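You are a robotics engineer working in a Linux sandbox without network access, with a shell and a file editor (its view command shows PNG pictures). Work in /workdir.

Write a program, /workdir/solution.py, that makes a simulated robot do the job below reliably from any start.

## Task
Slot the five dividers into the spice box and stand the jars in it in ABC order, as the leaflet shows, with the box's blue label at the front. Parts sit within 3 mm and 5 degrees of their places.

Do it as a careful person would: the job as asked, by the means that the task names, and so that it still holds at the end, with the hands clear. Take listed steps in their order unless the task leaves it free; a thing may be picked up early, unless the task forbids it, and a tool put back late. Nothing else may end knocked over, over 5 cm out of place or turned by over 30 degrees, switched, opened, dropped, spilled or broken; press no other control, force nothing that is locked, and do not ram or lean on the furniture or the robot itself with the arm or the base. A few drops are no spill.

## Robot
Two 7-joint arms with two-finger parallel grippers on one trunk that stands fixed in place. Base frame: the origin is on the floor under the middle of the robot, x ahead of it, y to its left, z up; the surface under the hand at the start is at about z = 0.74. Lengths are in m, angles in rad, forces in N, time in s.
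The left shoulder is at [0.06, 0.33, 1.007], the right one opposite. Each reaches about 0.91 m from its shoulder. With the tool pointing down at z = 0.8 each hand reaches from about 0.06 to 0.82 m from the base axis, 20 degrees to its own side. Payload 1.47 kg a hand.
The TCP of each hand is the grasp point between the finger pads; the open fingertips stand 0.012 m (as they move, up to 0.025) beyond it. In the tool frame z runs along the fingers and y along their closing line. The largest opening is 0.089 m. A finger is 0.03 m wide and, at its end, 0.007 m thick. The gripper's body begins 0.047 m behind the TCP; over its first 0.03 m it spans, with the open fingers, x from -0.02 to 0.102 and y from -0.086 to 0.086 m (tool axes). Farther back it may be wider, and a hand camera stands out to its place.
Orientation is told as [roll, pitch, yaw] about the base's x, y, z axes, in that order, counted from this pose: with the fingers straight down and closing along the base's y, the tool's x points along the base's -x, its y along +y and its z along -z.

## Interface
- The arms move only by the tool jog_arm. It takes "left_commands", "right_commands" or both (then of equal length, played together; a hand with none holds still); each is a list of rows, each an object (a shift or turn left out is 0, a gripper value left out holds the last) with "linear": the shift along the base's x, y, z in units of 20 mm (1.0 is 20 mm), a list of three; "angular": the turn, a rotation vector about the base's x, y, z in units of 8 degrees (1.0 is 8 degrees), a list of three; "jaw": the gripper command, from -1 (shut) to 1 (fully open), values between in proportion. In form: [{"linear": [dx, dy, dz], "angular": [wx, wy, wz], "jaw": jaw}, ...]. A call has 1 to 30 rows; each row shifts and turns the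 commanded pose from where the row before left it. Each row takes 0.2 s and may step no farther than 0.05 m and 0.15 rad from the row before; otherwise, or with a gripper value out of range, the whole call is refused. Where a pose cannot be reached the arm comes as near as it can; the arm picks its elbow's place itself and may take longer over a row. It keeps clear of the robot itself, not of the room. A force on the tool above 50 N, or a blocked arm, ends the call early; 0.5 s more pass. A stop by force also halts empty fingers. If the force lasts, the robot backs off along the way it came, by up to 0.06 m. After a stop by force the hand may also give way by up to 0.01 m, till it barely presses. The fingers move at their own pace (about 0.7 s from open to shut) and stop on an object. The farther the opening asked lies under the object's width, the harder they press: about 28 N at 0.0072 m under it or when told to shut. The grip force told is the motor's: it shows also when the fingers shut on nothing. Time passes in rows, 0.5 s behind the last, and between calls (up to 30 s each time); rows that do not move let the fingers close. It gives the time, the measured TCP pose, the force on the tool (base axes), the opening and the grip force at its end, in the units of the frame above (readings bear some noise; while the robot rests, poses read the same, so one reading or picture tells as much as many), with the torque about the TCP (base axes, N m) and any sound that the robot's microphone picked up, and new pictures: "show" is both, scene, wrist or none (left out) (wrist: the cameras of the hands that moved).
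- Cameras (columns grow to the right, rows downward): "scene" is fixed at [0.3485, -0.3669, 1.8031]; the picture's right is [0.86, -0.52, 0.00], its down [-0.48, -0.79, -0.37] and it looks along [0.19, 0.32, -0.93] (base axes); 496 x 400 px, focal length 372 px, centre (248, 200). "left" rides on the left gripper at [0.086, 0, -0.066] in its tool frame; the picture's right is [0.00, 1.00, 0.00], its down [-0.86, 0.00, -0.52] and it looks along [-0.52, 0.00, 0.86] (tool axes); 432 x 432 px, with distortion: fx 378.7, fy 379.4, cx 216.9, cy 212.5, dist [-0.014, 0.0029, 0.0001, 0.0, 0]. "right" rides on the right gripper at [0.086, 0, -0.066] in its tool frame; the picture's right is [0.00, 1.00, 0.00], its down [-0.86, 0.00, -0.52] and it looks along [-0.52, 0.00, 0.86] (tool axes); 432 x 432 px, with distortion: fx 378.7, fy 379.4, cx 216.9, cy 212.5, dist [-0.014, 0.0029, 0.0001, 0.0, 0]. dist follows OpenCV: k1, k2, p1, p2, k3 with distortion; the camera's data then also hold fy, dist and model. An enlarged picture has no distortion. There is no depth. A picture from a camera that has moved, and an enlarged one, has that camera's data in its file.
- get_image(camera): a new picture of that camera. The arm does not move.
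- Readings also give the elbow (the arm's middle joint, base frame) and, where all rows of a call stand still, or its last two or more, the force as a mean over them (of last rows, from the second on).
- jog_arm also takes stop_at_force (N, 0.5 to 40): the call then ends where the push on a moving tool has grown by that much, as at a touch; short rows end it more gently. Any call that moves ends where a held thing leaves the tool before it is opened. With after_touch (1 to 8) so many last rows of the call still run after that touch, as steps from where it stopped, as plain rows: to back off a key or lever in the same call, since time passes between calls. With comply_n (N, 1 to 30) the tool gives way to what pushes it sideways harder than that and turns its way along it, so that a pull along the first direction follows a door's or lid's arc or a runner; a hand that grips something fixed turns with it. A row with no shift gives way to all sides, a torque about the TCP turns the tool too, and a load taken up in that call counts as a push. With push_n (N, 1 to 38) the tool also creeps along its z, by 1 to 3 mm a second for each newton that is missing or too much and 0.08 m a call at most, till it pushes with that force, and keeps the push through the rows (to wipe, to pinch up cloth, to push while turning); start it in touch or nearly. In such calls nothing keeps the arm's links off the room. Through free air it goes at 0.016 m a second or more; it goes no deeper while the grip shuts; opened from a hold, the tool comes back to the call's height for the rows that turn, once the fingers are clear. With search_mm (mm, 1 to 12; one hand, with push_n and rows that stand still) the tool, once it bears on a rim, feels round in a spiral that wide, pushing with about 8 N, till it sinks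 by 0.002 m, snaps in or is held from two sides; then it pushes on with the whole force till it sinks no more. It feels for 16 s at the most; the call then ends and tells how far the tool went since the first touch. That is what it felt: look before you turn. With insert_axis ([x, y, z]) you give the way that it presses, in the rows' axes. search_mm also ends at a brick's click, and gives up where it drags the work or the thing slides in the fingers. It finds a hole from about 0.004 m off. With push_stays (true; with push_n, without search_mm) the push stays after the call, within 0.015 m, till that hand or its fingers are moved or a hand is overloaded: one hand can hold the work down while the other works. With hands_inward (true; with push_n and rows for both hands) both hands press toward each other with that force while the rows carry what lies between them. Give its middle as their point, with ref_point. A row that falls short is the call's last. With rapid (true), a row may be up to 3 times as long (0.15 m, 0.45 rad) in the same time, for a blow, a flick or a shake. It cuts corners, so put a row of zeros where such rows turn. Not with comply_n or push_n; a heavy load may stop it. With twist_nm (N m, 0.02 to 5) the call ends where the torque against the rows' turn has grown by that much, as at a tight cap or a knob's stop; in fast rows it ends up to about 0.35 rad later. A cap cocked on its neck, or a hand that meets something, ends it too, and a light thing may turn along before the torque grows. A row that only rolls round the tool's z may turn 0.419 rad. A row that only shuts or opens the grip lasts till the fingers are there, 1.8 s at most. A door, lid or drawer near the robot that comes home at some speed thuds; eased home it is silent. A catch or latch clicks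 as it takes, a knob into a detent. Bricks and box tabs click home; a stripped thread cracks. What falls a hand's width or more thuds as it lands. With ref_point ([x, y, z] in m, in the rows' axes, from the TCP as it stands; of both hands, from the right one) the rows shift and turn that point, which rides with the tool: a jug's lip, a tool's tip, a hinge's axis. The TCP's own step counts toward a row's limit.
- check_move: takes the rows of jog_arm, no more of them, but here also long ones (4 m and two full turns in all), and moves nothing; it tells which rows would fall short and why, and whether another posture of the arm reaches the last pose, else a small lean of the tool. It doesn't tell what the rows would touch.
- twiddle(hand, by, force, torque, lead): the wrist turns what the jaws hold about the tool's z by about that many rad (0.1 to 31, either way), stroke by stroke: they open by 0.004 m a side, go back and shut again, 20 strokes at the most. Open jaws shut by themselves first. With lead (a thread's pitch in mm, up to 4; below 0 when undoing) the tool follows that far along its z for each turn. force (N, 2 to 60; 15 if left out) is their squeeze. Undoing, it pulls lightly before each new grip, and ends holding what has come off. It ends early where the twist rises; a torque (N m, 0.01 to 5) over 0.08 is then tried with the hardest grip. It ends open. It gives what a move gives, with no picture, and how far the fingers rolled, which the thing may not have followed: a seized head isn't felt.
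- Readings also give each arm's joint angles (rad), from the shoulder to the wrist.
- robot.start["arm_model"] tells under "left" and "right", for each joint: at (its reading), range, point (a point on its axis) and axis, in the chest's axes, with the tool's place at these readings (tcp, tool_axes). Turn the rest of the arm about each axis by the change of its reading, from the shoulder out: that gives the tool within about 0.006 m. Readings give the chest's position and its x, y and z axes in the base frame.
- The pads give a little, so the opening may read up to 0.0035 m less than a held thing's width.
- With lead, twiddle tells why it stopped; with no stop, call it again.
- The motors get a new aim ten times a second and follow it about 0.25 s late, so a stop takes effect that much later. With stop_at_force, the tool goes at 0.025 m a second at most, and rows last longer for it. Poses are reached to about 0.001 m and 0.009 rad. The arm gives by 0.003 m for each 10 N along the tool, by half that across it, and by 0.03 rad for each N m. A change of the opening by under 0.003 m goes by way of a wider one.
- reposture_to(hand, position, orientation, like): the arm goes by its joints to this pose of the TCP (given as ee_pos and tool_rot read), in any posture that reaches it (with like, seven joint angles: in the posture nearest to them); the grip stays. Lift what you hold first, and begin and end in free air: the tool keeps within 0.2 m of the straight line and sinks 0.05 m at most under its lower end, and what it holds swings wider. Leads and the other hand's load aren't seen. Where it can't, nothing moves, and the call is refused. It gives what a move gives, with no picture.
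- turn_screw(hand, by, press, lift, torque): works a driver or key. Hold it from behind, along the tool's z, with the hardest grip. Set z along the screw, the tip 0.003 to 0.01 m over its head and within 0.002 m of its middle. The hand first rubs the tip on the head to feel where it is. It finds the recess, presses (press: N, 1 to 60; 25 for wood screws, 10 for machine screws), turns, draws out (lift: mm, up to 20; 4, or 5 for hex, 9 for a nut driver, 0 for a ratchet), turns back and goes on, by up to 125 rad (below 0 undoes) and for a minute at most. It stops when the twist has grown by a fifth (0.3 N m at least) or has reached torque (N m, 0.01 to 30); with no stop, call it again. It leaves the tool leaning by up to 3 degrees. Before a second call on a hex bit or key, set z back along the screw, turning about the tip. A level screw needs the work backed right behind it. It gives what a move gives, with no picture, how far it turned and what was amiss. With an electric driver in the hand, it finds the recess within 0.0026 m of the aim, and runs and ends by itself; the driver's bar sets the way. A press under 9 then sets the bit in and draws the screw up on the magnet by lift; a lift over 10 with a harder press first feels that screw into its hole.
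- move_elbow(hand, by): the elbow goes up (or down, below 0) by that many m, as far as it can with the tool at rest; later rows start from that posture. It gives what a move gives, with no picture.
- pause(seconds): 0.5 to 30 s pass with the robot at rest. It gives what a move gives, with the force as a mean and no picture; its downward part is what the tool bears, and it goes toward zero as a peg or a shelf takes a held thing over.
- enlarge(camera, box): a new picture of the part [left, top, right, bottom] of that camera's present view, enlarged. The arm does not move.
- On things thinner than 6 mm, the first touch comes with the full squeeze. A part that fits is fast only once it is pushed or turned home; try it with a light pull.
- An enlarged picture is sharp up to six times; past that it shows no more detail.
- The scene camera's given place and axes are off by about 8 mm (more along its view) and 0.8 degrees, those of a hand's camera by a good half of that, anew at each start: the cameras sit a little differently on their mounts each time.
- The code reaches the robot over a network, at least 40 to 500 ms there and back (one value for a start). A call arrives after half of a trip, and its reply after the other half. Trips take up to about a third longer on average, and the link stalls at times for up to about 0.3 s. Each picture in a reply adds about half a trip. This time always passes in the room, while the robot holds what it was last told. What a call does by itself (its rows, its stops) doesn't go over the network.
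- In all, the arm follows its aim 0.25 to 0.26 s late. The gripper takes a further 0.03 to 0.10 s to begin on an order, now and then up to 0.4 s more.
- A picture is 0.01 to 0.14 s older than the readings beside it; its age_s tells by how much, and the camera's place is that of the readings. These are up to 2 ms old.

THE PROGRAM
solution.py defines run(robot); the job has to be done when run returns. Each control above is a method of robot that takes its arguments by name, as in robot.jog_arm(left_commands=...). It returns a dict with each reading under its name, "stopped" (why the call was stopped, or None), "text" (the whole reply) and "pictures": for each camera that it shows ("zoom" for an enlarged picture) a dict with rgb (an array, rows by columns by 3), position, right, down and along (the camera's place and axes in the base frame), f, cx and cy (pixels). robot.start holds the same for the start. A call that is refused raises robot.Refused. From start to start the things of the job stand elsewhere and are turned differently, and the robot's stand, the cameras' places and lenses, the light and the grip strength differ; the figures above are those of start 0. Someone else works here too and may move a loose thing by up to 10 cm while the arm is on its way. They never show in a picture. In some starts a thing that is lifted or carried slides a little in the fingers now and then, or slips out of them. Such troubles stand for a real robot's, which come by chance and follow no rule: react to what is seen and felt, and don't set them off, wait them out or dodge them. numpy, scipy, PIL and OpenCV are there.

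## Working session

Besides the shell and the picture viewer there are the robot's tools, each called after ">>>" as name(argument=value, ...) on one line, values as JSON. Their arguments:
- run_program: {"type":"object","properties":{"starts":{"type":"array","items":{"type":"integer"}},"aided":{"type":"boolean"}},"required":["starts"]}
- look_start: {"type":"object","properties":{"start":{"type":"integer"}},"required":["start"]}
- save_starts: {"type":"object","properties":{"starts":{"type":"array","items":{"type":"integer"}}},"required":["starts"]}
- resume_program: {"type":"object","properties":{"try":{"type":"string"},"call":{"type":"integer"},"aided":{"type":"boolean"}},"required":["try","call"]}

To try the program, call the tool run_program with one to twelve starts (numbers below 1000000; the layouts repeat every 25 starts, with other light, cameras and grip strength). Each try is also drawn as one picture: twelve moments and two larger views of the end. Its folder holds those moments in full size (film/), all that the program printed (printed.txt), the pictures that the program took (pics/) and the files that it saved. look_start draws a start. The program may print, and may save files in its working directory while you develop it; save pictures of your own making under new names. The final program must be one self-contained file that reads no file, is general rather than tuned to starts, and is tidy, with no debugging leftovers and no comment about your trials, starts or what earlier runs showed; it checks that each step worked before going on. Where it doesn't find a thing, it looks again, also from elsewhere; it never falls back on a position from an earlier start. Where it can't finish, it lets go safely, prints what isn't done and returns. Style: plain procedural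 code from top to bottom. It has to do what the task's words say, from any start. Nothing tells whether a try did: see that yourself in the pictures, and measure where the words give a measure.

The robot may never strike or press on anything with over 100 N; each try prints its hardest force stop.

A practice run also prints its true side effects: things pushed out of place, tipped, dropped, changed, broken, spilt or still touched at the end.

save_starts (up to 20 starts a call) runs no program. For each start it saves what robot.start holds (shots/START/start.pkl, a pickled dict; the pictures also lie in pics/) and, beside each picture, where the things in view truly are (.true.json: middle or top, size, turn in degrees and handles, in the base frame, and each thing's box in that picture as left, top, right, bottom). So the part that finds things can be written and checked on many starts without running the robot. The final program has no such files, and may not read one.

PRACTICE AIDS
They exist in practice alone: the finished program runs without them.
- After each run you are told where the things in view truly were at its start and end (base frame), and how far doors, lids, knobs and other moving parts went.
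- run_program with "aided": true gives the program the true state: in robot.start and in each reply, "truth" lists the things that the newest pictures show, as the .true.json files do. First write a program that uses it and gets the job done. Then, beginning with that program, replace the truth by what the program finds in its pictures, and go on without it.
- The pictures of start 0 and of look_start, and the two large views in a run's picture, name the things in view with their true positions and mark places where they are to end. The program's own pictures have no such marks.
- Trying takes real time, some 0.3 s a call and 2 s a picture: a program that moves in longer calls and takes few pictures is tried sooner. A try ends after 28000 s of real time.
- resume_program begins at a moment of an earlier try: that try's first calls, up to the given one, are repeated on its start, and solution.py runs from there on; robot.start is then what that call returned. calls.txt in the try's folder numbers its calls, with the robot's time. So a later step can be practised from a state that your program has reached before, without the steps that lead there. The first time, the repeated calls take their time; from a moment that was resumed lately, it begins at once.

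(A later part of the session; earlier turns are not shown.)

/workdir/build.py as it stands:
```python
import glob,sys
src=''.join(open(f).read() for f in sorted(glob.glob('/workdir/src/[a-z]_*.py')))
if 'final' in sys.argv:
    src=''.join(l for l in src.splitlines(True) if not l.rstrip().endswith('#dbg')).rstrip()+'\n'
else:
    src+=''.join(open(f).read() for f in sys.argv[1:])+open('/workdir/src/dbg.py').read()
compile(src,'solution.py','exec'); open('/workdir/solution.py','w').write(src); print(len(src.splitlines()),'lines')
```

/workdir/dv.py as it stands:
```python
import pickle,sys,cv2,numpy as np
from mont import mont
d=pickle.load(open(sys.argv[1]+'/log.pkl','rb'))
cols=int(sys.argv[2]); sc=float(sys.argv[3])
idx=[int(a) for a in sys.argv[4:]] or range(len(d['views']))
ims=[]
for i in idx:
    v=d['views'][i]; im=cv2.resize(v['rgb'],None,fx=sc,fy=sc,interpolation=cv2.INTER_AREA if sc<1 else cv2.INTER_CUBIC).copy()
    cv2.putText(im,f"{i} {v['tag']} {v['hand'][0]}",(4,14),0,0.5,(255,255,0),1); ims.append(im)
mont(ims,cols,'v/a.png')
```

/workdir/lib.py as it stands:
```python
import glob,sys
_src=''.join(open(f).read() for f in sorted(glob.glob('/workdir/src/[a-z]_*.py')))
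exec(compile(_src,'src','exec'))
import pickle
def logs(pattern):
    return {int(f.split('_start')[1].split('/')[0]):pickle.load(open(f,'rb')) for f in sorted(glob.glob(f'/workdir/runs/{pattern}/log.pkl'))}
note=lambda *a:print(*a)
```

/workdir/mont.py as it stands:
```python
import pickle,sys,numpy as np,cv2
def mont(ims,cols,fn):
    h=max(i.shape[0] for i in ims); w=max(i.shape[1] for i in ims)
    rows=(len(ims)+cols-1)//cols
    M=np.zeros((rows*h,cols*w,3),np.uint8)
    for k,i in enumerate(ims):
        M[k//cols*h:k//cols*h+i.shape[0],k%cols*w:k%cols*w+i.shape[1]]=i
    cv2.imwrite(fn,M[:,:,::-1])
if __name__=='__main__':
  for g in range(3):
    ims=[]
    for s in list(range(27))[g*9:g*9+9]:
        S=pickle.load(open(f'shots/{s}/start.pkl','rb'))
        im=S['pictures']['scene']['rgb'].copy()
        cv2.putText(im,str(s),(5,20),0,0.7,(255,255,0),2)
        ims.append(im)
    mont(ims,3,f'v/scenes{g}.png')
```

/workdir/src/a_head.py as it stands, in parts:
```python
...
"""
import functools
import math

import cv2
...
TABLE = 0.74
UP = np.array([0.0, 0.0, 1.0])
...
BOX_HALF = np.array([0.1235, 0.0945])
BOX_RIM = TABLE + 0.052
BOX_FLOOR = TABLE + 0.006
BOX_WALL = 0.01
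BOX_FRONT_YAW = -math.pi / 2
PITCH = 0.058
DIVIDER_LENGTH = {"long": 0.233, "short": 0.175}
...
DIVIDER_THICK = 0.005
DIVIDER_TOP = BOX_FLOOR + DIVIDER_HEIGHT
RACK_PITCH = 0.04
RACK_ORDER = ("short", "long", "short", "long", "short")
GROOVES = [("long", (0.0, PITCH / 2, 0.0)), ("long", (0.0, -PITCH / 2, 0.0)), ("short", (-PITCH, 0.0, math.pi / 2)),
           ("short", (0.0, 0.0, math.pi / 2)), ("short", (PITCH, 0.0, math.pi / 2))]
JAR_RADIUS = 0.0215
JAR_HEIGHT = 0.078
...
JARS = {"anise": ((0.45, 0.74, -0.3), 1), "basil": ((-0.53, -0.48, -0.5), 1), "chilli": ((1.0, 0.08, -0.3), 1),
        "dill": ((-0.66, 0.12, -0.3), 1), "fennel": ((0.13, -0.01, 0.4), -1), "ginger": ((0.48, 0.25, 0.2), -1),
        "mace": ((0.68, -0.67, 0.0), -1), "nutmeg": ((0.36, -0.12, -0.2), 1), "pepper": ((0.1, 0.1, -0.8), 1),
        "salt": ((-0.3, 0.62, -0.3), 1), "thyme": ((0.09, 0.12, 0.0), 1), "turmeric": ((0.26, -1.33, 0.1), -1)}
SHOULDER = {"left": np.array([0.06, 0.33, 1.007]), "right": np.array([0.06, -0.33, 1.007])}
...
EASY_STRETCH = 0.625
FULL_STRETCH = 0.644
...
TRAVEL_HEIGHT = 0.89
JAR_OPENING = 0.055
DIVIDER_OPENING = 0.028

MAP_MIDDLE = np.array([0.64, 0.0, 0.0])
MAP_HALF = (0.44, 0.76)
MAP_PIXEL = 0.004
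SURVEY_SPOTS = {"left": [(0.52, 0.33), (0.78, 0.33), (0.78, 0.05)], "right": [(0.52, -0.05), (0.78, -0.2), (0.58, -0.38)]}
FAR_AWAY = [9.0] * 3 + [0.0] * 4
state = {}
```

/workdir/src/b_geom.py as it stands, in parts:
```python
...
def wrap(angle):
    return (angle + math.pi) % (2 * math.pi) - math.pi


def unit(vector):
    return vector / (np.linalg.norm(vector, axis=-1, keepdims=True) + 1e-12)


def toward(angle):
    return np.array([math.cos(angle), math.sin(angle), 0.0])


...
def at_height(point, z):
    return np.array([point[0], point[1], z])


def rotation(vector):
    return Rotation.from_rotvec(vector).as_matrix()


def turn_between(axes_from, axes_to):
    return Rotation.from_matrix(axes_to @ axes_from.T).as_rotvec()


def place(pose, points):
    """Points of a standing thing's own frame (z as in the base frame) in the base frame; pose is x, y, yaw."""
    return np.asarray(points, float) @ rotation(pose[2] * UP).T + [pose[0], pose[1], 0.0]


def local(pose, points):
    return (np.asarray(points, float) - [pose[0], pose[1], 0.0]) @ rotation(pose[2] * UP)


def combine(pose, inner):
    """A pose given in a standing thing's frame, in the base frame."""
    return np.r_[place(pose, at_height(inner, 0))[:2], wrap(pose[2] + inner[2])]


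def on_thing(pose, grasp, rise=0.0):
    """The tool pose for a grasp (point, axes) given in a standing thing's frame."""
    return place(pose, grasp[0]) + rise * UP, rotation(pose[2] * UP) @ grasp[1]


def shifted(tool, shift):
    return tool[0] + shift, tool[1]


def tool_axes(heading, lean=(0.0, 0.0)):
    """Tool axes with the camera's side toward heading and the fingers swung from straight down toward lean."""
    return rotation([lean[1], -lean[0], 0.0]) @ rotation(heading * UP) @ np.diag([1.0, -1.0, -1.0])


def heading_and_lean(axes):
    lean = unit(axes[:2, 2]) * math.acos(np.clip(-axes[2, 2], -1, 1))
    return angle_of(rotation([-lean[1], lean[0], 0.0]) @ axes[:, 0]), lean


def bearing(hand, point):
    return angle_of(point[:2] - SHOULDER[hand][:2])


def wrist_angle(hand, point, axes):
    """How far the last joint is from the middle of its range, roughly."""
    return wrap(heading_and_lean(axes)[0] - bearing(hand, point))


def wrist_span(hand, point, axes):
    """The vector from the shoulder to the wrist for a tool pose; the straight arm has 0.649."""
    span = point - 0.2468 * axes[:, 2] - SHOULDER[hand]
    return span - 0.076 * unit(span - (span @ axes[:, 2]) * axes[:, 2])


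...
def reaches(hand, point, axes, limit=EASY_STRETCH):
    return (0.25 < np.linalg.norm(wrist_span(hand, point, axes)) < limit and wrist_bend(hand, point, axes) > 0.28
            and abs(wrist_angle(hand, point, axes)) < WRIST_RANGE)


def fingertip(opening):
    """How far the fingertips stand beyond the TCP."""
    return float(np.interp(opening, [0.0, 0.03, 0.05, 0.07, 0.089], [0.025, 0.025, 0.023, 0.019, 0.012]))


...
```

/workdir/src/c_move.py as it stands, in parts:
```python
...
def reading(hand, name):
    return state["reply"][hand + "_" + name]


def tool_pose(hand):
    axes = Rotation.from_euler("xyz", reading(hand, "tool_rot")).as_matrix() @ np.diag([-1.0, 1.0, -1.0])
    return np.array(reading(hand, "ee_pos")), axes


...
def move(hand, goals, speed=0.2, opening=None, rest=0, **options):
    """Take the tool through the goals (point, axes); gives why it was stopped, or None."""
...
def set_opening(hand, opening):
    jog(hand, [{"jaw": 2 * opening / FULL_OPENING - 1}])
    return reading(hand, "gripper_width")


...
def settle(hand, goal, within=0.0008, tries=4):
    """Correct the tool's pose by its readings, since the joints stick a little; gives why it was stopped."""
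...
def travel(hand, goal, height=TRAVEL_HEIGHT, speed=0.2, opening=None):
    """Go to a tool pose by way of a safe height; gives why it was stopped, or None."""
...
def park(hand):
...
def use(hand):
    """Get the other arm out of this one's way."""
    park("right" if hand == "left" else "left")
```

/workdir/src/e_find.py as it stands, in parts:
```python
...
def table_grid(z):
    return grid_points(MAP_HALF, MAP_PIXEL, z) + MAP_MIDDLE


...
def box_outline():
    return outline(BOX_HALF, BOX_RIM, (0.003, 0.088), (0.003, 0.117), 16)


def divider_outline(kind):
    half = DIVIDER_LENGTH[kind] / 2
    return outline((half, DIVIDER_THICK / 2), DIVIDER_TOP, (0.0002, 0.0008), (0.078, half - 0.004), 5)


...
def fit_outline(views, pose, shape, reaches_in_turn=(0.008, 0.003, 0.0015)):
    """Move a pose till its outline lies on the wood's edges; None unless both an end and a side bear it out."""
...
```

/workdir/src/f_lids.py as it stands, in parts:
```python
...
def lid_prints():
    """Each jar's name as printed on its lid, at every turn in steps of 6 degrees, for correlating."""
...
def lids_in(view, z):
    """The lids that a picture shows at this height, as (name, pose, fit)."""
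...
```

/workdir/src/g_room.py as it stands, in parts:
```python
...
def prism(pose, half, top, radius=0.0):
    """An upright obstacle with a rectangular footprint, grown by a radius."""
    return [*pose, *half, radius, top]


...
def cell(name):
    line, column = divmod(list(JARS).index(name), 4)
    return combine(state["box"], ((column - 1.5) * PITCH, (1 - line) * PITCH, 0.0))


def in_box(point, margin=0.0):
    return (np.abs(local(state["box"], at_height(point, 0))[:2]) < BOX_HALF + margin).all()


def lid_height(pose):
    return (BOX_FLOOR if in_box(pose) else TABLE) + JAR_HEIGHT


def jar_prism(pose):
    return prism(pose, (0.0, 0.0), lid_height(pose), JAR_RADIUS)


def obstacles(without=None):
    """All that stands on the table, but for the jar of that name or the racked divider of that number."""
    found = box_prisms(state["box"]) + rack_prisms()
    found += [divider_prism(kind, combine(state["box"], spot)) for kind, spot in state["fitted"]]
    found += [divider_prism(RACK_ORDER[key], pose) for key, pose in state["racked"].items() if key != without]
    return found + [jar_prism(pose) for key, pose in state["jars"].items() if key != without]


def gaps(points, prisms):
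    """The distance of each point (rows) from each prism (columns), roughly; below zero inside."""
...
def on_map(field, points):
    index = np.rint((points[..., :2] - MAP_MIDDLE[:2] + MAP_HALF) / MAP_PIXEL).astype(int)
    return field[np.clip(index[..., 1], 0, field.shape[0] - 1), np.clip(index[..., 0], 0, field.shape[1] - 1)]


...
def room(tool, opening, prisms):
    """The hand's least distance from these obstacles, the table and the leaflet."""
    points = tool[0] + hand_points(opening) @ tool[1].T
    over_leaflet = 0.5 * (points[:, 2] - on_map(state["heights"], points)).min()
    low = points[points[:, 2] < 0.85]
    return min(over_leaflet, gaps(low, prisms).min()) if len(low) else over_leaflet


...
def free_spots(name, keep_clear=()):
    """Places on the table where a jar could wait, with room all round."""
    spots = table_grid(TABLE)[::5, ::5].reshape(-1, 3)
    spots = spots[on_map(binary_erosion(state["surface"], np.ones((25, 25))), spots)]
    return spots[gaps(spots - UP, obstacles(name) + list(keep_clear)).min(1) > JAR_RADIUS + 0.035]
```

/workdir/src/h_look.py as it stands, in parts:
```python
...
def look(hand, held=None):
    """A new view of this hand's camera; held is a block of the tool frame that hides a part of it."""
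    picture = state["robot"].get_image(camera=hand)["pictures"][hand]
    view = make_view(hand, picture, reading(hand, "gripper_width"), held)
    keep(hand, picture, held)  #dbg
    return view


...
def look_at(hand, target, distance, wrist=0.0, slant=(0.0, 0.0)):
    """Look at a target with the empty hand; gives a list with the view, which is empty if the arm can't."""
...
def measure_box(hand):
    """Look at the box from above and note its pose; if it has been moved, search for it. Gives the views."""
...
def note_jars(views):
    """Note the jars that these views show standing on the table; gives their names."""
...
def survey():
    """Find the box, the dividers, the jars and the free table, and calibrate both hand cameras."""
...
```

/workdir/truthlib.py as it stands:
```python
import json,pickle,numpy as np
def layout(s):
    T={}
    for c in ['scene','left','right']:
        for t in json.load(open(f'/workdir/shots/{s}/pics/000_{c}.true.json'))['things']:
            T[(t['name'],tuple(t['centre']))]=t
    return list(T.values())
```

```bash
cd /workdir && cat > src/i_jars.py <<'E'
# ---------------------------------------------------------------- handling jars

def holds(hand, width):
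    return width - 0.0037 < reading(hand, "gripper_width") < width + 0.004 and not state["reply"]["stopped"]


def grasp_as_made(hand, pose):
    """The tool's present pose in the frame of a thing that the fingers have just centred between them."""
    point, axes = tool_pose(hand)
    across = unit(axes[:, 1] * [1, 1, 0])
    middle = at_height(pose, 0) + across * (across @ (point - at_height(pose, 0)))
    return local((*middle[:2], pose[2]), point), rotation(-pose[2] * UP) @ axes


def withdraw(hand, opening):
    """Open the fingers and lift the hand clear."""
    set_opening(hand, opening)
    point, axes = tool_pose(hand)
    state["aim"][hand] = point, axes
    move(hand, [(at_height(point, max(point[2] + 0.02, TRAVEL_HEIGHT)), axes)], 0.08, rest=1)


def jar_grasps(tilt):
    """Tool poses on a jar that stands on the table, in its own frame, all round at this tilt."""
    turns = [tool_axes(heading, tilt * toward(heading)[:2]) for heading in np.radians(np.arange(0, 360, 15))]
    return [((TABLE + JAR_HEIGHT - 0.015) * UP - 0.012 * axes[:, 2], axes) for axes in turns]


def on_jar(pose, grasp):
    return on_thing(pose, grasp, lid_height(pose) - TABLE - JAR_HEIGHT)


def before_jar(tool):
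    """Where the hand looks at a jar before it closes in."""
    return shifted(tool, 0.05 * (1 + tool[1][2, 2]) * UP - 0.05 * tool[1][:, 2])


def carried(tool, grasp):
    """The tool over this pose, high enough for its jar to pass over the others."""
    return at_height(tool[0], grasp[0][2] + JAR_HEIGHT + 0.02), tool[1]


def jar_ease(hand, pose, grasp, prisms):
    """How well the hand can hold a jar at this pose: its room, a little less for a strained arm; below 0 if not."""
    tool = on_jar(pose, grasp)
    if not all(reaches(hand, *t, FULL_STRETCH) for t in (tool, before_jar(tool), carried(tool, grasp))):
        return -1.0
    strain = max(np.linalg.norm(wrist_span(hand, *carried(tool, grasp))) - 0.6, 0.0)
    free = min(room(tool, JAR_OPENING, prisms), room(before_jar(tool), JAR_OPENING, prisms), 0.01)
    return free - 0.0015 if free < 0.002 else free * (1 - 12 * strain - 0.05 * abs(wrist_angle(hand, *tool))) + 0.001


def plan_into_cell(name):
    """The hand and the upright grasp that take a jar straight to its cell, or None."""
    prisms, best = obstacles(name), (0.001, None)
    for hand in SHOULDER:
        for grasp in jar_grasps(0.0):
            at_cell = jar_ease(hand, cell(name), grasp, prisms)
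            if at_cell > best[0]:
                at_jar = jar_ease(hand, state["jars"][name], grasp, prisms)
                if min(at_cell, at_jar) > 0.001:
                    best = max(best, (min(at_cell, at_jar), (hand, grasp, cell(name))), key=lambda b: b[0])
    return best[1]


def plan_aside(name, keep_clear=()):
    """The hand, the grasp and the free spot for bringing a jar within the left hand's easy reach, or None."""
    pose, prisms = state["jars"][name], obstacles(name)
    spots = free_spots(name, keep_clear)
    spots = spots[np.abs(np.linalg.norm(spots[:, :2] - SHOULDER["left"][:2], axis=1) - 0.53) < 0.11]
    spots = spots[np.argsort(np.linalg.norm(spots[:, :2] - pose[:2], axis=1))]
    for tilt in np.radians([0, 15, 30, 45, 58]):
        options = [(jar_ease(hand, pose, grasp, prisms), hand, grasp) for hand in SHOULDER for grasp in jar_grasps(tilt)]
        for ease, hand, grasp in sorted(options, key=lambda option: -option[0])[:4]:
            for spot in spots[:400:3] if ease > 0.002 else []:
                for turn in (0.0, 0.5, -0.5, 1.0, -1.0, 1.5, -1.5):
                    goal = np.r_[spot[:2], wrap(pose[2] + turn)]
                    if jar_ease(hand, goal, grasp, prisms) > 0.005:
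                        return hand, grasp, goal
    return None


def find_jar(name):
    """Look for a jar around where it was last seen, then all over the table."""
    last = state["jars"].get(name, np.array([0.6, 0.25, 0.0]))
    for x, y in [last[:2], last[:2]] + SURVEY_SPOTS["left"] + SURVEY_SPOTS["right"]:
        hand = "left" if y > -0.12 else "right"
        if name in note_jars(look_at(hand, (x, y, TABLE + 0.04), 0.38)):
            return
    raise RuntimeError(f"the {name} jar was not found")


def take_jar(hand, name, grasp):
    """Look at a jar from close by, grip it and lift it; gives the grasp as made, or None if it isn't in the hand."""
    pose = state["jars"][name]
    use(hand)
    travel(hand, before_jar(on_jar(pose, grasp)), opening=JAR_OPENING)
    seen = lids_in(look(hand), lid_height(pose))
    note('take', name, hand, pose.round(3), np.degrees(heading_and_lean(on_jar(pose, grasp)[1])[0]).round(), np.degrees(np.linalg.norm(heading_and_lean(grasp[1])[1])).round(), {k: round(v[1], 2) for k, v in seen.items()}, name in seen and (1000 * (seen[name][0] - pose)).round(1))  #dbg
    if name not in seen or np.linalg.norm(seen[name][0][:2] - pose[:2]) > 0.005:
        return None
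    state["jars"][name] = seen[name][0]
    if abs(wrap(seen[name][0][2] - pose[2])) > 0.12:
        return None
    pose = seen[name][0]
    tool = on_jar(pose, grasp)
    if move(hand, [tool], 0.05, stop_at_force=5.0) or settle(hand, tool, 0.0015, 2):
        withdraw(hand, JAR_OPENING)
        return None
    set_opening(hand, 0.0)
    if holds(hand, 2 * JAR_RADIUS):
        made = grasp_as_made(hand, pose)
        made = shifted(made, (TABLE + JAR_HEIGHT - lid_height(pose)) * UP)
        move(hand, [carried(tool, grasp)], 0.08, rest=1)
        if holds(hand, 2 * JAR_RADIUS):
            return made
    note('lost', name, reading(hand, 'gripper_width'))  #dbg
    withdraw(hand, JAR_OPENING)
    return None


def set_jar_down(hand, name, grasp, goal):
    """Carry the held jar to a pose and stand it there; gives whether the hand let go of it there."""
    tool = on_jar(goal, grasp)
    above = carried(tool, grasp)
    stopped = travel(hand, above, above[0][2], 0.15) or settle(hand, above, 0.0015, 2)
    if not stopped:
        near = shifted(tool, 0.008 * UP)
        stopped = move(hand, [near], 0.05, stop_at_force=3.0)
        if not stopped and not settle(hand, near, 0.0008, 3):
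            stopped = move(hand, [shifted(tool, -0.005 * UP)], 0.015, stop_at_force=2.5)
    point = tool_pose(hand)[0]
    note('set', name, (1000 * (point - tool[0])).round(1), reading(hand, 'wrist_force'), reading(hand, 'gripper_width'))  #dbg
    state["jars"][name] = goal if np.linalg.norm(point - tool[0]) < 0.02 else np.r_[point[:2], goal[2]]
    set_opening(hand, JAR_OPENING)
    move(hand, [before_jar(tool)], 0.06, rest=1)
    seen = lids_in(look(hand), lid_height(goal))
    if name in seen:
        state["jars"][name] = seen[name][0]
        note('stood', name, round(seen[name][1], 2), (1000 * local(goal, at_height(seen[name][0], 0))[:2]).round(1), np.degrees(wrap(seen[name][0][2] - goal[2])).round(1))  #dbg
    return name in seen


def shift_jar(name, plan):
    hand, grasp, goal = plan
    made = take_jar(hand, name, grasp)
    if made is None or not set_jar_down(hand, name, made, goal):
        find_jar(name)


def set_aside(name, keep_clear=()):
    """Bring a jar to a free spot; if its neighbours are in the hand's way, bring the nearest of them instead."""
    others = [other for other, pose in state["jars"].items() if not in_box(pose) or other == name]
    for other in sorted(others, key=lambda o: np.linalg.norm(state["jars"][o][:2] - state["jars"][name][:2]))[:4]:
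        plan = plan_aside(other, list(keep_clear) + [prism(state["jars"][name], (0, 0), 1.0, 0.08)] * (other != name))
        if plan is not None:
            note('aside', other, plan[0], plan[2].round(3))  #dbg
            return shift_jar(other, plan)
    raise RuntimeError(f"the {name} jar is out of reach")


def in_place(name, within=0.0018):
    error = state["jars"][name] - cell(name)
    return np.linalg.norm(error[:2]) < within and abs(wrap(error[2])) < 28 * within


def stand_jar(name):
    """Stand a jar in its cell, with its label to the front."""
    if name not in state["jars"]:
        find_jar(name)
    for attempt in range(10):
        if in_place(name, 0.0018 if attempt < 5 else 0.0026):
            return
        plan = plan_into_cell(name)
        if plan is None:
            set_aside(name)
        else:
            shift_jar(name, plan)
    raise RuntimeError(f"the {name} jar could not be stood in its cell")


E
cat > src/j_box.py <<'E'
# ---------------------------------------------------------------- bringing the box to the front

def box_is_handy(box, limit):
    """Whether the left hand reaches all cells, and the right hand all grooves, with the box at this pose."""
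    corners = place(box, [(x * 1.5 * PITCH, y * PITCH, 0.92) for x in (-1, 1) for y in (-1, 1)])
    return all(reaches(hand, point, tool_axes(bearing(hand, point)), limit) for hand in SHOULDER for point in corners)


def box_way(start, goal, turning):
    """Poses for sliding the box, which turns within that part of the way (from, to)."""
    turn, poses = wrap(goal[2] - start[2]), []
    marks = [(0.0, 0.0), (turning[0], 0.0), (turning[1], 1.0), (1.0, 1.0)]
    ends = [np.r_[start[:2] + slid * (goal[:2] - start[:2]), start[2] + turned * turn] for slid, turned in marks]
    for a, b in zip(ends, ends[1:]):
        steps = math.ceil(max(np.linalg.norm(b[:2] - a[:2]) / 0.012, abs(b[2] - a[2]) / 0.07))
        poses += [a + (b - a) * (k + 1) / steps for k in range(steps)]
    return [np.array(start)] + poses


def swept(way):
    return [prism(pose, BOX_HALF, 1.0) for pose in way]


def jars_in_way(way):
    middles = np.array([at_height(pose, 0) for pose in state["jars"].values()])
    distance = gaps(middles, swept(way)) - JAR_RADIUS
    return [name for name, gap in zip(state["jars"], distance) if gap.min() < min(0.012, gap[0] - 0.002)]


def way_is_open(way):
    """Whether the box keeps on the table and off the leaflet and the dividers' rack."""
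    rim = np.concatenate([place(pose, box_outline()[0][::5] * [1.06, 1.06, 0]) for pose in way[2:]])
    stubs = [(x, y, 0) for x in np.linspace(-0.088, 0.088, 9) for y in (-0.092, 0.092)]
    stubs += [(x * (0.118 if abs(k) == 1 else 0.09), k * RACK_PITCH, 0) for x in (-1, 1) for k in range(-2, 3)]
    distance = gaps(place(state["rack"], stubs), swept(way)).min(0)
    return on_map(state["surface"], rim).all() and distance.min() > min(0.012, distance[0] - 0.002) and distance[-1] > 0.025


def plan_wall_grasp(way):
    """The hand and the grasp on a wall that can follow the box along this way, or None."""
    prisms = [jar_prism(pose) for name, pose in state["jars"].items() if name not in jars_in_way(way)] + [FAR_AWAY]
    best = (FULL_STRETCH, None)
    for hand in SHOULDER:
        for side, flip in itertools.product(np.arange(4) * math.pi / 2, (-1, 1)):
            wall = toward(side) * np.r_[BOX_HALF - BOX_WALL / 2, 0]
            grasp = at_height(wall, BOX_RIM + 0.003), tool_axes(side + flip * math.pi / 2)
            tools = [on_thing(pose, grasp) for pose in way] + [on_thing(way[k], grasp, 0.1) for k in (0, -1)]
            strain = max(np.linalg.norm(wrist_span(hand, *tool)) for tool in tools)
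            if strain < best[0] and all(reaches(hand, *tool, FULL_STRETCH) for tool in tools):
                if all(room(tool, DIVIDER_OPENING, prisms) > 0.005 for tool in tools[:len(way):3] + tools[-3:]):
                    best = (strain, (hand, grasp))
    return best[1]


def plan_slide():
    """The way for the box to a handy place that has the fewest jars in it, with the hand and the grasp."""
    start, options = state["box"], []
    for x, y in itertools.product(np.arange(0.41, 0.6, 0.015), np.arange(-0.14, 0.14, 0.015)):
        goal = np.array([x, y, BOX_FRONT_YAW])
        if box_is_handy(goal, EASY_STRETCH):
            for turning in ((0, 1), (0, 0), (0.5, 0.5), (0.5, 1), (1, 1)):
                way = box_way(start, goal, turning)
                options.append((len(jars_in_way(way)) + 3 * np.linalg.norm(goal[:2] - start[:2]) + 0.002 * len(way), way))
    for _, way in sorted(options, key=lambda option: option[0]):
        hold = plan_wall_grasp(way) if way_is_open(way) else None
        if hold is not None:
            return way, *hold
    raise RuntimeError("there is no room to bring the box to the front")


def slide_box(way, hand, grasp):
    """Take the box by a wall and slide it along the way."""
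    use(hand)
    tool = on_thing(way[0], grasp)
    travel(hand, shifted(tool, 0.05 * UP), opening=DIVIDER_OPENING)
    if not move(hand, [tool], 0.05, stop_at_force=5.0):
        set_opening(hand, 0.0)
        if holds(hand, BOX_WALL):
            if not move(hand, [on_thing(pose, grasp, 0.0015) for pose in way] + [on_thing(way[-1], grasp)], rest=1):
                state["box"] = way[-1]
    withdraw(hand, DIVIDER_OPENING)
    measure_box(hand)


def bring_box_to_front():
    """Slide the box to where the hands reach into it, with its label toward the robot."""
    for _ in range(14):
        if box_is_handy(state["box"], EASY_STRETCH + 0.008) and abs(wrap(state["box"][2] - BOX_FRONT_YAW)) < 0.07:
            return
        way, hand, grasp = plan_slide()
        in_way = jars_in_way(way)
        note('slide', way[0].round(3), way[-1].round(3), len(way), hand, grasp[0].round(3), in_way)  #dbg
        if in_way:
            set_aside(in_way[0], swept(way))
        else:
            slide_box(way, hand, grasp)
    raise RuntimeError("the box could not be brought to the front")


E
cat > src/k_div.py <<'E'
# ---------------------------------------------------------------- handling dividers

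def plan_divider(key, groove):
    """The hand, the grasp and the groove's pose, either way round, for a divider in the rack; None if there's none."""
    prisms, options = obstacles(key), []
    for hand, pitch, heading, flip in itertools.product(SHOULDER, (0.0, 0.25, 0.45, -0.25), (0, math.pi), (0, math.pi)):
        axes = tool_axes(heading, pitch * toward(heading)[:2])
        grasp = (DIVIDER_TOP - 0.008) * UP - 0.012 * axes[:, 2], axes
        goal = combine(groove, (0, 0, flip))
        tools = [on_thing(pose, grasp, rise) for rise in (0.0, DIVIDER_LIFT) for pose in (state["racked"][key], goal)]
        if all(reaches(hand, *tool, FULL_STRETCH) for tool in tools):
            if min(room(tool, DIVIDER_OPENING, prisms) for tool in tools[:2]) > 0.002:
                strain = max(max(np.linalg.norm(wrist_span(hand, *tool)) for tool in tools) - 0.61, 0.0)
                twist = sum(abs(wrist_angle(hand, *tool)) for tool in tools[:2])
                options.append((abs(pitch) + 6 * strain + 0.01 * twist + 0.1 * (hand == "left"), hand, grasp, goal))
    return min(options, key=lambda option: option[0])[1:] if options else None


def measure_divider(key):
    """Look at a divider in the rack from above and note its pose; gives whether it stands there."""
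    guess = state["racked"][key]
    facing = wrap(2 * (guess[2] - bearing("right", guess))) / 2
    for wrist in (facing, 0.0):
        views = look_at("right", at_height(guess, DIVIDER_TOP), 0.27, wrist)
        pose = fit_outline(views, guess, divider_outline(RACK_ORDER[key])) if views else None
        if pose is not None:
            note('divider', key, pose.round(4), (1000 * (pose - guess)).round(1))  #dbg
            state["racked"][key] = pose
            return True
    return False


def take_divider(hand, key, grasp):
    """Grip a divider in the rack and lift it out; gives the grasp as made, or None if it isn't in the hand."""
    pose = state["racked"][key]
    tool = on_thing(pose, grasp)
    use(hand)
    travel(hand, shifted(tool, 0.05 * UP), opening=DIVIDER_OPENING)
    look(hand)  #dbg
    if not (move(hand, [tool], 0.05, stop_at_force=5.0) or settle(hand, tool, 0.001, 3)):
        set_opening(hand, 0.0)
        note('gripped', reading(hand, 'gripper_width'), reading(hand, 'wrist_force'), reading(hand, 'ft_torque'))  #dbg
        if holds(hand, DIVIDER_THICK):
            point, axes = grasp_as_made(hand, pose)
            pitch = turn_between(grasp[1], axes)[1]
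            look(hand)  #dbg
            move(hand, [shifted(tool, DIVIDER_LIFT * UP)], 0.06, rest=1)
            if holds(hand, DIVIDER_THICK):
                return point, rotation([0.0, pitch, 0.0]) @ grasp[1]
    withdraw(hand, DIVIDER_OPENING)
    return None


def lower_divider(hand, grasp, goal):
    """Lower the held divider into its grooves, feeling for them; gives whether it went in."""
    entry = BOX_RIM - BOX_FLOOR
    for along, across in DIVIDER_TRIES:
        tool = on_thing(combine(goal, (along, across, 0.0)), grasp)
        above = shifted(tool, (entry + 0.006) * UP)
        if move(hand, [above], 0.06, rest=1) or settle(hand, above, 0.0005, 5):
            return False
        look(hand)  #dbg
        move(hand, [shifted(tool, -0.003 * UP)], 0.02, stop_at_force=3.0)
        height = tool_pose(hand)[0][2] - tool[0][2]
        note('lowered', along, across, (1000 * local(goal, tool_pose(hand)[0]) - 1000 * grasp[0]).round(1), np.degrees(turn_between(tool[1], tool_pose(hand)[1])).round(2), reading(hand, 'wrist_force'), reading(hand, 'ft_torque'))  #dbg
        if reading(hand, "gripper_width") < 0.0013:
            return False
        if height < 0.008:
            return True
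    return False


def press_divider(hand, kind, goal):
    """Press a divider home near both its ends with the shut fingers; gives whether its top lies at its height."""
    heights = []
    heading = goal[2] + math.pi * (abs(wrap(goal[2] - heading_and_lean(tool_pose(hand)[1])[0])) > math.pi / 2)
    for end in (1, -1):
        top = place(goal, (end * (DIVIDER_LENGTH[kind] / 2 - 0.027), 0.0, DIVIDER_TOP + fingertip(0.0)))
        travel(hand, (top + 0.018 * UP, tool_axes(heading)), 0.845, opening=0.0)
        move(hand, [(top - 0.005 * UP, tool_axes(heading))], 0.02, stop_at_force=8.0)
        heights.append(tool_pose(hand)[0][2] - top[2])
    note('pressed', (1000 * np.array(heights)).round(1))  #dbg
    return max(np.abs(heights)) < 0.0025


def fit_divider(kind, spot):
    """Take a divider of this kind from the rack and slot it into its grooves."""
    for _ in range(5):
        key = min((k for k in state["racked"] if RACK_ORDER[k] == kind),
                  key=lambda k: np.linalg.norm(state["racked"][k][:2] - SHOULDER["right"][:2]))
        if not measure_divider(key):
            raise RuntimeError(f"a {kind} divider was not found")
        plan = plan_divider(key, combine(state["box"], spot))
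        if plan is None:
            raise RuntimeError(f"a {kind} divider is out of reach")
        hand, grasp, goal = plan
        made = take_divider(hand, key, grasp)
        if made is None:
            continue
        above = on_thing(goal, made, DIVIDER_LIFT)
        travel(hand, above, above[0][2], 0.15)
        look(hand)  #dbg
        if not lower_divider(hand, made, goal):
            raise RuntimeError(f"a {kind} divider did not go in")
        withdraw(hand, DIVIDER_OPENING)
        del state["racked"][key]
        state["fitted"].append((kind, spot))
        press_divider(hand, kind, goal)
        measure_box(hand)
        return
    raise RuntimeError(f"a {kind} divider could not be fitted")


E
cat > src/z_run.py <<'E'
# ---------------------------------------------------------------- the job

def run(robot):
    state.clear()
    state.update(robot=robot, reply=robot.start, prints=lid_prints(), jars={}, racked={}, fitted=[])
    state["aim"] = {hand: tool_pose(hand) for hand in SHOULDER}
    state["first joints"] = {hand: list(reading(hand, "joint angles")) for hand in SHOULDER}
    state["mount"] = {hand: np.zeros(7) for hand in SHOULDER}
    state["table shade"] = {}
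    state["heights"] = np.full(table_grid(0).shape[:2], TABLE)
    try:
        survey()
        bring_box_to_front()
        measure_box("right")
        for kind, spot in GROOVES:
            fit_divider(kind, spot)
        for name in JARS:
            stand_jar(name)
        measure_box("left")
    except (RuntimeError, robot.Refused) as why:
        print("Not done:", why)
        note("Not done:", why)  #dbg
    for hand in SHOULDER:
        park(hand)
E
python - <<'E'
s=open('/workdir/src/a_head.py').read()
s=s.replace("import functools\n","import functools\nimport itertools\n")
s=s.replace("DIVIDER_OPENING = 0.028\n","""DIVIDER_OPENING = 0.028
DIVIDER_LIFT = 0.085
DIVIDER_TRIES = [(0.0, 0.0), (0.0012, 0.0), (-0.0012, 0.0), (0.0, 0.0015), (0.0, -0.0015), (0.0024, 0.0), (-0.0024, 0.0)]
""")
open('/workdir/src/a_head.py','w').write(s)
E
python build.py; python - <<'E'
# offline check of the planners with the true layouts
import sys,time; sys.path.insert(0,'/workdir')
from lib import *
from truthlib import layout
for s in range(25):
    T=layout(s); b=[t for t in T if t['name']=='spice box'][0]; P=lambda t:np.r_[t['centre'][:2],math.radians(t['yaw'])]
    D=[t for t in T if 'divider' in t['name']]
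    rack=np.r_[np.mean([t['centre'][:2] for t in D],0),math.radians(D[0]['yaw'])]
    G=table_grid(0)
    state.update(box=P(b),rack=rack,fitted=[],racked={k: combine(rack, (0, (k - 2) * RACK_PITCH, 0)) for k in range(5)},jars={t['name'].split()[0]:P(t) for t in T if 'jar' in t['name']},heights=np.full(G.shape[:2],TABLE),surface=(G[...,0]>0.32)&(G[...,1]<0.56)&(G[...,0]<0.95))
    t0=time.time()
    try:
        way,hand,grasp=plan_slide(); iw=jars_in_way(way); out=[way[-1].round(3),hand,iw]
        for n in iw:
            p=plan_aside(n,swept(way)); state['jars'][n]=p[2]
        state['box']=way[-1]
        for kind,spot in GROOVES:
            key=min((k for k in state["racked"] if RACK_ORDER[k] == kind),key=lambda k: np.linalg.norm(state["racked"][k][:2] - SHOULDER["right"][:2]))
            p=plan_divider(key,combine(state['box'],spot)); out.append(None if p is None else p[0][0]+str(int(np.degrees(np.linalg.norm(heading_and_lean(p[1][1])[1])))))
            del state['racked'][key]; state['fitted'].append((kind,spot))
        for n in JARS:
            if n not in state['jars']: continue
            p=plan_into_cell(n)
            if p is None:
                q=plan_aside(n); out.append(n+':'+('NONE' if q is None else q[0][0]+str(int(np.degrees(np.linalg.norm(heading_and_lean(q[1][1])[1]))))))
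                if q: state['jars'][n]=q[2]; assert plan_into_cell(n)
            state['jars'][n]=cell(n)
        print(s,*out,round(time.time()-t0,1))
    except RuntimeError as e: print(s,e)
E
```

```text
1324 lines
0 [ 0.425 -0.11   4.712] right [] r0 r0 r0 r0 r0 basil:l29 pepper:l14 0.8
1 [ 0.455 -0.08  -1.571] right ['ginger'] r0 r0 r0 r0 r0 basil:l14 fennel:l14 0.8
2 [ 0.455 -0.08  -1.571] right [] r0 r0 r0 r0 r0 basil:l14 fennel:l29 pepper:l14 0.8
3 [ 0.455 -0.08  -1.571] right [] r0 r0 r0 r0 r0 fennel:l29 pepper:l14 0.8
4 [ 0.455 -0.08  -1.571] right [] r0 r0 r0 r0 r0 basil:l29 dill:l14 fennel:l14 pepper:NONE 0.9
5 [ 0.5   -0.035 -1.571] right [] r0 r0 r0 r0 r0 basil:l14 fennel:l29 ginger:l0 pepper:l14 0.9
6 [ 0.47  -0.065 -1.571] right ['ginger'] r0 r0 r0 r0 r0 fennel:l14 pepper:l14 0.8
7 [ 0.53  -0.005 -1.571] right [] r0 r0 r0 r0 r0 basil:l14 fennel:l14 0.7
8 [ 0.53   0.01  -1.571] left ['ginger'] r0 r0 r0 r0 r0 fennel:l14 pepper:l14 0.8
9 [ 0.485 -0.05  -1.571] right ['ginger'] r0 r0 r0 r0 r0 basil:l14 fennel:l29 pepper:l14 0.9
10 [ 0.485 -0.05  -1.571] right ['ginger'] r0 r0 r0 r0 r0 fennel:l29 pepper:l14 0.8
11 [ 0.53  -0.005 -1.571] right [] r0 r0 r0 r0 r0 fennel:l14 pepper:l14 0.8
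12 [ 0.5   -0.035 -1.571] right ['ginger'] r0 None r0 r0 None basil:l29 dill:l14 fennel:NONE pepper:l44 0.9
13 [ 0.5    0.01  -1.571] left ['ginger'] r0 r0 r0 r0 r0 fennel:l14 1.6
14 [ 0.44  -0.095 -1.571] right [] r0 r0 r0 r0 r0 basil:l29 fennel:l14 pepper:l14 0.8
15 [ 0.53   0.01  -1.571] left [] r0 r0 r0 r0 r0 fennel:l14 0.7
16 [ 0.425 -0.11  -1.571] right [] r0 r0 r0 r0 r0 basil:l14 fennel:l14 pepper:l29 0.8
17 [ 0.5    0.025 -1.571] right ['dill', 'ginger'] r0 r0 r0 r0 r0 fennel:l14 1.6
18 [ 0.5   -0.035 -1.571] right [] r0 r0 r0 r0 r0 basil:l14 pepper:l14 0.7
19 [ 0.44  -0.095 -1.571] right ['ginger'] r0 r0 r0 r0 r0 basil:l29 fennel:l29 pepper:l14 0.8
20 [ 0.425 -0.05   4.712] right [] r0 r0 r0 r0 r0 basil:l14 0.8
21 [ 0.485  0.055 -1.571] left ['ginger'] r0 r0 r0 r0 r0 basil:l14 fennel:l29 mace:l14 pepper:l14 1.0
22 [ 0.485 -0.05  -1.571] right [] r0 r0 r0 r0 r0 basil:l14 fennel:l29 0.7
23 [ 0.455 -0.08  -1.571] right [] r0 r0 r0 r0 r0 basil:l14 0.6
24 [ 0.47  -0.065 -1.571] right ['ginger'] r0 r0 r0 r0 r0 basil:l14 fennel:l29 pepper:r29 0.8
```

>>> run_program(starts=[1])

```text
start 1: the program ran to its end; ended at 380 s after 211 calls; force stops 0; side effects: sp short1 is still touched; picture: runs/015_start1/film.png
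truly, at the start (base frame, m): spice box middle [0.62, -0.105, 0.766], turned -88.0 degrees; long divider middle [0.537, -0.399, 0.766], turned -118.0 degrees; long divider middle [0.466, -0.362, 0.766], turned -118.0 degrees; short divider middle [0.431, -0.343, 0.766], turned -118.0 degrees; short divider middle [0.502, -0.38, 0.766], turned -118.0 degrees; short divider middle [0.573, -0.417, 0.766], turned -118.0 degrees; anise jar middle [0.641, 0.243, 0.779], turned 81.0 degrees; basil jar middle [0.759, 0.152, 0.779], turned -36.0 degrees; chilli jar middle [0.481, 0.292, 0.779], turned -140.0 degrees; dill jar middle [0.644, 0.067, 0.779], turned -110.0 degrees; fennel jar middle [0.816, 0.264, 0.779], turned -60.0 degrees; ginger jar middle [0.457, 0.026, 0.779], turned -82.0 degrees; mace jar middle [0.603, 0.355, 0.779], turned -87.0 degrees; nutmeg jar middle [0.474, 0.182, 0.779], turned -65.0 degrees; pepper jar middle [0.712, 0.074, 0.779], turned -104.0 degrees; salt jar middle [0.57, 0.078, 0.779], turned -96.0 degrees
truly, at the end (base frame, m): spice box middle [0.454, -0.081, 0.766], turned -90.0 degrees; long divider middle [0.425, -0.081, 0.772], turned -90.0 degrees; long divider middle [0.483, -0.081, 0.772], turned -90.0 degrees; short divider middle [0.454, -0.023, 0.772], turned 180.0 degrees; short divider middle [0.3, -0.55, 1.025], turned 140.0 degrees; short divider middle [0.573, -0.417, 0.766], turned -118.0 degrees; anise jar middle [0.641, 0.243, 0.779], turned 81.0 degrees; basil jar middle [0.759, 0.152, 0.779], turned -36.0 degrees; chilli jar middle [0.481, 0.292, 0.779], turned -140.0 degrees; dill jar middle [0.644, 0.067, 0.779], turned -110.0 degrees; fennel jar middle [0.816, 0.264, 0.779], turned -60.0 degrees; ginger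 jar middle [0.299, -0.04, 0.779], turned -82.0 degrees; mace jar middle [0.603, 0.355, 0.779], turned -87.0 degrees; nutmeg jar middle [0.474, 0.182, 0.779], turned -65.0 degrees; pepper jar middle [0.712, 0.074, 0.779], turned -104.0 degrees; salt jar middle [0.57, 0.078, 0.779], turned -96.0 degrees
Not done: a short divider did not go in
```

```bash
cd /workdir && wc -l src/*; grep -v settle runs/015_start1/notes.txt | cut -c1-220; grep settle runs/015_start1/notes.txt | sed -n 10,50p
```

```text
   77 src/a_head.py
  120 src/b_geom.py
  121 src/c_move.py
   78 src/d_pics.py
   32 src/dbg.py
  123 src/e_find.py
   98 src/f_lids.py
  100 src/g_room.py
  158 src/h_look.py
  181 src/i_jars.py
   99 src/j_box.py
  113 src/k_div.py
   24 src/z_run.py
 1324 total
[36 c16 v6] spot box 0.9 [ 0.612 -0.112 -1.518]
[52 c22 v9] calibrated right 1.0 [ 0.6197 -0.1055 -1.5316] [-2.9 -8.3 -5.1  5.7 -1.6 -1.3  0.5]
[74 c29 v12] calibrated left 1.0 [ 0.6197 -0.1052 -1.5316] [-2.4 -0.6  5.3 10.9  5.7 -1.5  1.4]
[91 c34 v14] label 1.0 0.0
[91 c34 v14] rack 0.73 [ 0.504 -0.38  -2.042]
[91 c34 v14] jars {'ginger': [0.457, 0.026, -1.429], 'dill': [0.644, 0.067, -1.912], 'pepper': [0.712, 0.074, -1.799], 'salt': [0.569, 0.078, -1.672], 'nutmeg': [0.474, 0.183, -1.137], 'thyme': [0.549, 0.199, -1.271], 'a
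[91 c34 v14] slide [ 0.62  -0.105 -1.532] [ 0.455 -0.08  -1.571] 15 right [-0.    -0.09   0.795] ['ginger']
[91 c34 v14] aside ginger left [ 0.3   -0.04  -1.429]
[103 c37 v15] take ginger left [ 0.457  0.026 -1.429] -37.0 0.0 {'ginger': np.float64(0.67)} [ 0.5  0.4 -3.9]
[117 c43 v15]   STOP jog_arm stopped in row 6 (left hand): the force on the tool changed by as much as was asked; the commanded pose now li
[119 c43 v15] set ginger [-0.7 -0.8 -0.1] [0.7, 0.3, 0.0] 0.0429
[122 c46 v16] stood ginger 0.64 [ 0.4 -0.7] -0.0
[122 c46 v16] slide [ 0.62  -0.105 -1.532] [ 0.455 -0.08  -1.571] 15 right [-0.    -0.09   0.795] []
[148 c55 v17] box right [-0.7 -1.5 -1.9]
[150 c57 v18] box right [-0.1  0.2  0.2]
[153 c59 v19] divider 1 [ 0.4668 -0.3623 -2.0515] [-1.6 -0.4 -9.5]
[161 c64 v20] gripped 0.0047 [-0.6, 0.6, 0.9] [0.01, 0.01, -0.02]
[175 c76 v23]   STOP jog_arm stopped in row 15 (right hand): the force on the tool changed by as much as was asked; the commanded pose now 
[179 c76 v23] lowered 0.0 0.0 [ 0.1 -0.3  5.9] [ 0.11 -0.29  0.09] [0.6, -0.1, 1.2] [0.04, 0.02, 0.02]
[185 c80 v23]   STOP jog_arm stopped in row 7 (right hand): the force on the tool changed by as much as was asked; the commanded pose now l
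[189 c82 v23]   STOP jog_arm stopped in row 7 (right hand): the force on the tool changed by as much as was asked; the commanded pose now l
[191 c82 v23] pressed [5.4 5.4]
[196 c84 v24] box right [ 0.3 -0.1 -0.2]
[199 c86 v25] divider 3 [ 0.5375 -0.3994 -2.0517] [-2.2 -1.3 -9.6]
[207 c91 v26] gripped 0.0048 [-1.4, 0.3, -0.1] [0.03, 0.03, -0.02]
[221 c103 v29]   STOP jog_arm stopped in row 15 (right hand): the force on the tool changed by as much as was asked; the commanded pose now 
[225 c103 v29] lowered 0.0 0.0 [-0.4  0.3  6. ] [-0.11  0.52  0.22] [0.0, -0.3, 0.7] [-0.07, 0.0, -0.06]
[231 c107 v29]   STOP jog_arm stopped in row 6 (right hand): the force on the tool changed by as much as was asked; the commanded pose now l
[236 c109 v29]   STOP jog_arm stopped in row 7 (right hand): the force on the tool changed by as much as was asked; the commanded pose now l
[238 c109 v29] pressed [5.1 5.3]
[242 c111 v30] box right [ 0.  -0.  -0.3]
[245 c113 v31] divider 0 [ 0.4312 -0.3439 -2.0509] [-1.5 -0.2 -8.9]
[253 c118 v32] gripped 0.0048 [0.6, 0.5, 0.3] [-0.01, -0.01, 0.0]
[267 c130 v35]   STOP jog_arm stopped in row 5 (right hand): the force on the tool changed by as much as was asked; the commanded pose now l
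[269 c130 v35] lowered 0.0 0.0 [-0.8  0.6 44.4] [ 0.29 -0.29 -0.08] [0.3, 0.1, 1.0] [-0.02, 0.0, -0.04]
[276 c138 v36]   STOP jog_arm stopped in row 15 (right hand): the force on the tool changed by as much as was asked; the commanded pose now 
[279 c138 v36] lowered 0.0012 0.0 [ 1.1 -1.   6. ] [-0.11  0.06 -0.08] [-0.1, -1.2, 0.2] [-0.04, 0.03, -0.02]
[285 c142 v36]   STOP jog_arm stopped in row 7 (right hand): the force on the tool changed by as much as was asked; the commanded pose now l
[289 c144 v36]   STOP jog_arm stopped in row 7 (right hand): the force on the tool changed by as much as was asked; the commanded pose now l
[291 c144 v36] pressed [5.4 5. ]
[295 c146 v37] box right [0.1 0.  0.5]
[298 c148 v38] divider 2 [ 0.5022 -0.3808 -2.0502] [-1.8 -0.8 -8.2]
[306 c153 v39] gripped 0.0047 [-0.7, -0.4, -0.1] [0.01, 0.01, 0.03]
[320 c165 v42]   STOP jog_arm stopped in row 14 (right hand): the force on the tool changed by as much as was asked; the commanded pose now 
[324 c165 v42] lowered 0.0 0.0 [ 0.2 -0.4  8.9] [0.17 0.34 0.08] [0.0, -0.1, 0.1] [-0.01, -0.04, -0.02]
[332 c173 v43]   STOP jog_arm stopped in row 14 (right hand): the force on the tool changed by as much as was asked; the commanded pose now 
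[335 c173 v43] lowered 0.0012 0.0 [ 1.1 -0.1  8.4] [ 0.17  0.06 -0.22] [0.3, -0.2, 0.7] [0.01, 0.06, 0.0]
[343 c181 v44]   STOP jog_arm stopped in row 4 (right hand): the force on the tool changed by as much as was asked; the commanded pose now l
[344 c181 v44] lowered -0.0012 0.0 [-1.2 -0.3 47.3] [-0.29  0.17  0.12] [-1.3, -0.6, -0.1] [-0.02, 0.02, -0.03]
[351 c189 v45]   STOP jog_arm stopped in row 7 (right hand): the force on the tool changed by as much as was asked; the commanded pose now l
[353 c189 v45] lowered 0.0 0.0015 [-0.   1.  35.4] [ 0.57 -0.   -0.1 ] [0.0, -0.8, -0.3] [0.03, -0.05, -0.03]
[360 c197 v46]   STOP jog_arm stopped in row 5 (right hand): the force on the tool changed by as much as was asked; the commanded pose now l
[362 c197 v46] lowered 0.0 -0.0015 [ 0.4 -1.6 43.6] [-0.4  -0.74  0.07] [0.0, 0.3, -0.3] [0.02, 0.02, -0.04]
[365 c202 v47]   STOP jog_arm stopped in row 4 (right hand): the force on the tool changed by as much as was asked; the commanded pose now l
[366 c202 v47] lowered 0.0024 0.0 [ 1.8  0.3 47.7] [0.   0.   0.07] [0.6, 0.4, -0.6] [0.02, 0.01, 0.01]
[373 c210 v48]   STOP jog_arm stopped in row 4 (right hand): the force on the tool changed by as much as was asked; the commanded pose now l
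[375 c210 v48] lowered -0.0024 0.0 [-2.5 -0.6 46.8] [-0.   -0.06  0.08] [0.6, -0.2, -0.5] [0.01, 0.04, 0.02]
[375 c210 v48] Not done: a short divider did not go in
[380 c211 v48] real time 268
[174 c73 v22]   settle right 4 [ 0.3 -0.2 -0.2] [ 0.52 -0.    0.37]
[205 c89 v26]   settle right 0 [ 1.5 -0.1  1.4] [ 0.05 -0.15  0.13]
[206 c90 v26]   settle right 1 [-0.3  0.7  0.1] [ 0.05 -0.15 -0.32]
[216 c96 v28]   settle right 0 [-0.1  0.6 -1.2] [-0.17 -0.   -0.27]
[217 c97 v28]   settle right 1 [ 0.6 -0.1 -0.1] [ 0.29  0.17 -0.33]
[218 c98 v28]   settle right 2 [-0.7 -0.4  0.4] [-0.23  0.    0.19]
[219 c99 v28]   settle right 3 [0.1 0.3 0.4] [-0.11  0.    0.19]
[220 c100 v28]   settle right 4 [0.1 0.2 0.5] [0.29 0.17 0.3 ]
[251 c116 v32]   settle right 0 [ 1.1 -0.7  0.6] [-0.23 -0.2   0.06]
[252 c117 v32]   settle right 1 [ 0.2  0.1 -0.6] [ 0.26 -0.    0.23]
[262 c123 v34]   settle right 0 [-0.1 -0.  -0.9] [ 0.29 -0.12 -0.04]
[263 c124 v34]   settle right 1 [-0.2  0.3  0.2] [-0.17 -0.23 -0.04]
[264 c125 v34]   settle right 2 [-0.   0.3  0.4] [ 0.06  0.34 -0.04]
[265 c126 v34]   settle right 3 [-0.  -0.9 -0.6] [ 0.29 -0.06 -0.04]
[266 c127 v34]   settle right 4 [0.5 0.7 0.4] [-0.23 -0.23 -0.04]
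[270 c131 v35]   settle right 0 [ 1.1 -0.8  0.3] [ 0.29 -0.12  0.07]
[271 c132 v35]   settle right 1 [-0.6 -0.   0.1] [ 0.29 -0.12  0.07]
[272 c133 v35]   settle right 2 [-0.1  0.3  0. ] [-0.4   0.17  0.08]
[273 c134 v35]   settle right 3 [ 0.4 -0.5  0.1] [ 0.11 -0.06  0.08]
[274 c135 v35]   settle right 4 [-0.   0.5 -0.2] [ 0.11 -0.06  0.08]
[304 c151 v39]   settle right 0 [0.3 1.7 0.7] [0.34 0.15 0.05]
[305 c152 v39]   settle right 1 [-0.4 -0.4  0.4] [-0.15 -0.05  0.05]
[315 c158 v41]   settle right 0 [-0.4 -0.9 -0.7] [-0.23  0.34 -0.12]
[316 c159 v41]   settle right 1 [0.3 0.2 0.2] [-0.   -0.17 -0.12]
[317 c160 v41]   settle right 2 [0.3 0.3 0.2] [-0.   -0.17 -0.12]
[318 c161 v41]   settle right 3 [-0.5  0.1 -0.5] [0.12 0.23 0.39]
[319 c162 v41]   settle right 4 [-0.2 -0.2 -0.1] [ 0.11  0.23 -0.19]
[326 c166 v42]   settle right 0 [0.3 0.7 0.1] [ 0.17 -0.17 -0.07]
[327 c167 v42]   settle right 1 [-0.1 -0.4  0.2] [0.12 0.34 0.39]
[328 c168 v42]   settle right 2 [-0.1 -0.4  0.3] [-0.4   0.12 -0.07]
[329 c169 v42]   settle right 3 [ 0.2  0.7 -0.6] [ 0.23 -0.17 -0.12]
[330 c170 v42]   settle right 4 [ 0.5 -0.4  0.3] [ 0.17 -0.17 -0.13]
[337 c174 v43]   settle right 0 [-0.5  0.6  0.6] [-0.17  0.06  0.28]
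[338 c175 v43]   settle right 1 [-0.  -0.8 -0.2] [ 0.29  0.23 -0.19]
[340 c176 v43]   settle right 2 [-0.4  0.5 -0.2] [-0.23 -0.   -0.31]
[341 c177 v43]   settle right 3 [-0.4  0.6 -0.1] [-0.23  0.06  0.28]
[342 c178 v43]   settle right 4 [ 0.7 -0.7 -0.2] [ 0.29 -0.17 -0.12]
[345 c182 v44]   settle right 0 [-0.   0.  -0.5] [-0.4   0.12 -0.07]
[346 c183 v44]   settle right 1 [-0.  -0.1 -0.3] [0.12 0.23 0.51]
[348 c184 v44]   settle right 2 [-0.1 -0.2 -0.3] [ 0.29 -0.17 -0.12]
[349 c185 v44]   settle right 3 [0.5 0.3 0.7] [-0.4   0.12 -0.01]
```

```bash
cd /workdir && sed -i "s/f\"{i} {v\['tag'\]} {v\['hand'\]\[0\]}\"/f\"{i} {v['tag'][:14]} {v['hand'][0]}\"/" dv.py && python dv.py runs/015_start1 6 0.7 15 16 20 21 22 23 32 33 34 35 37 42
```

```text
(no output)
```

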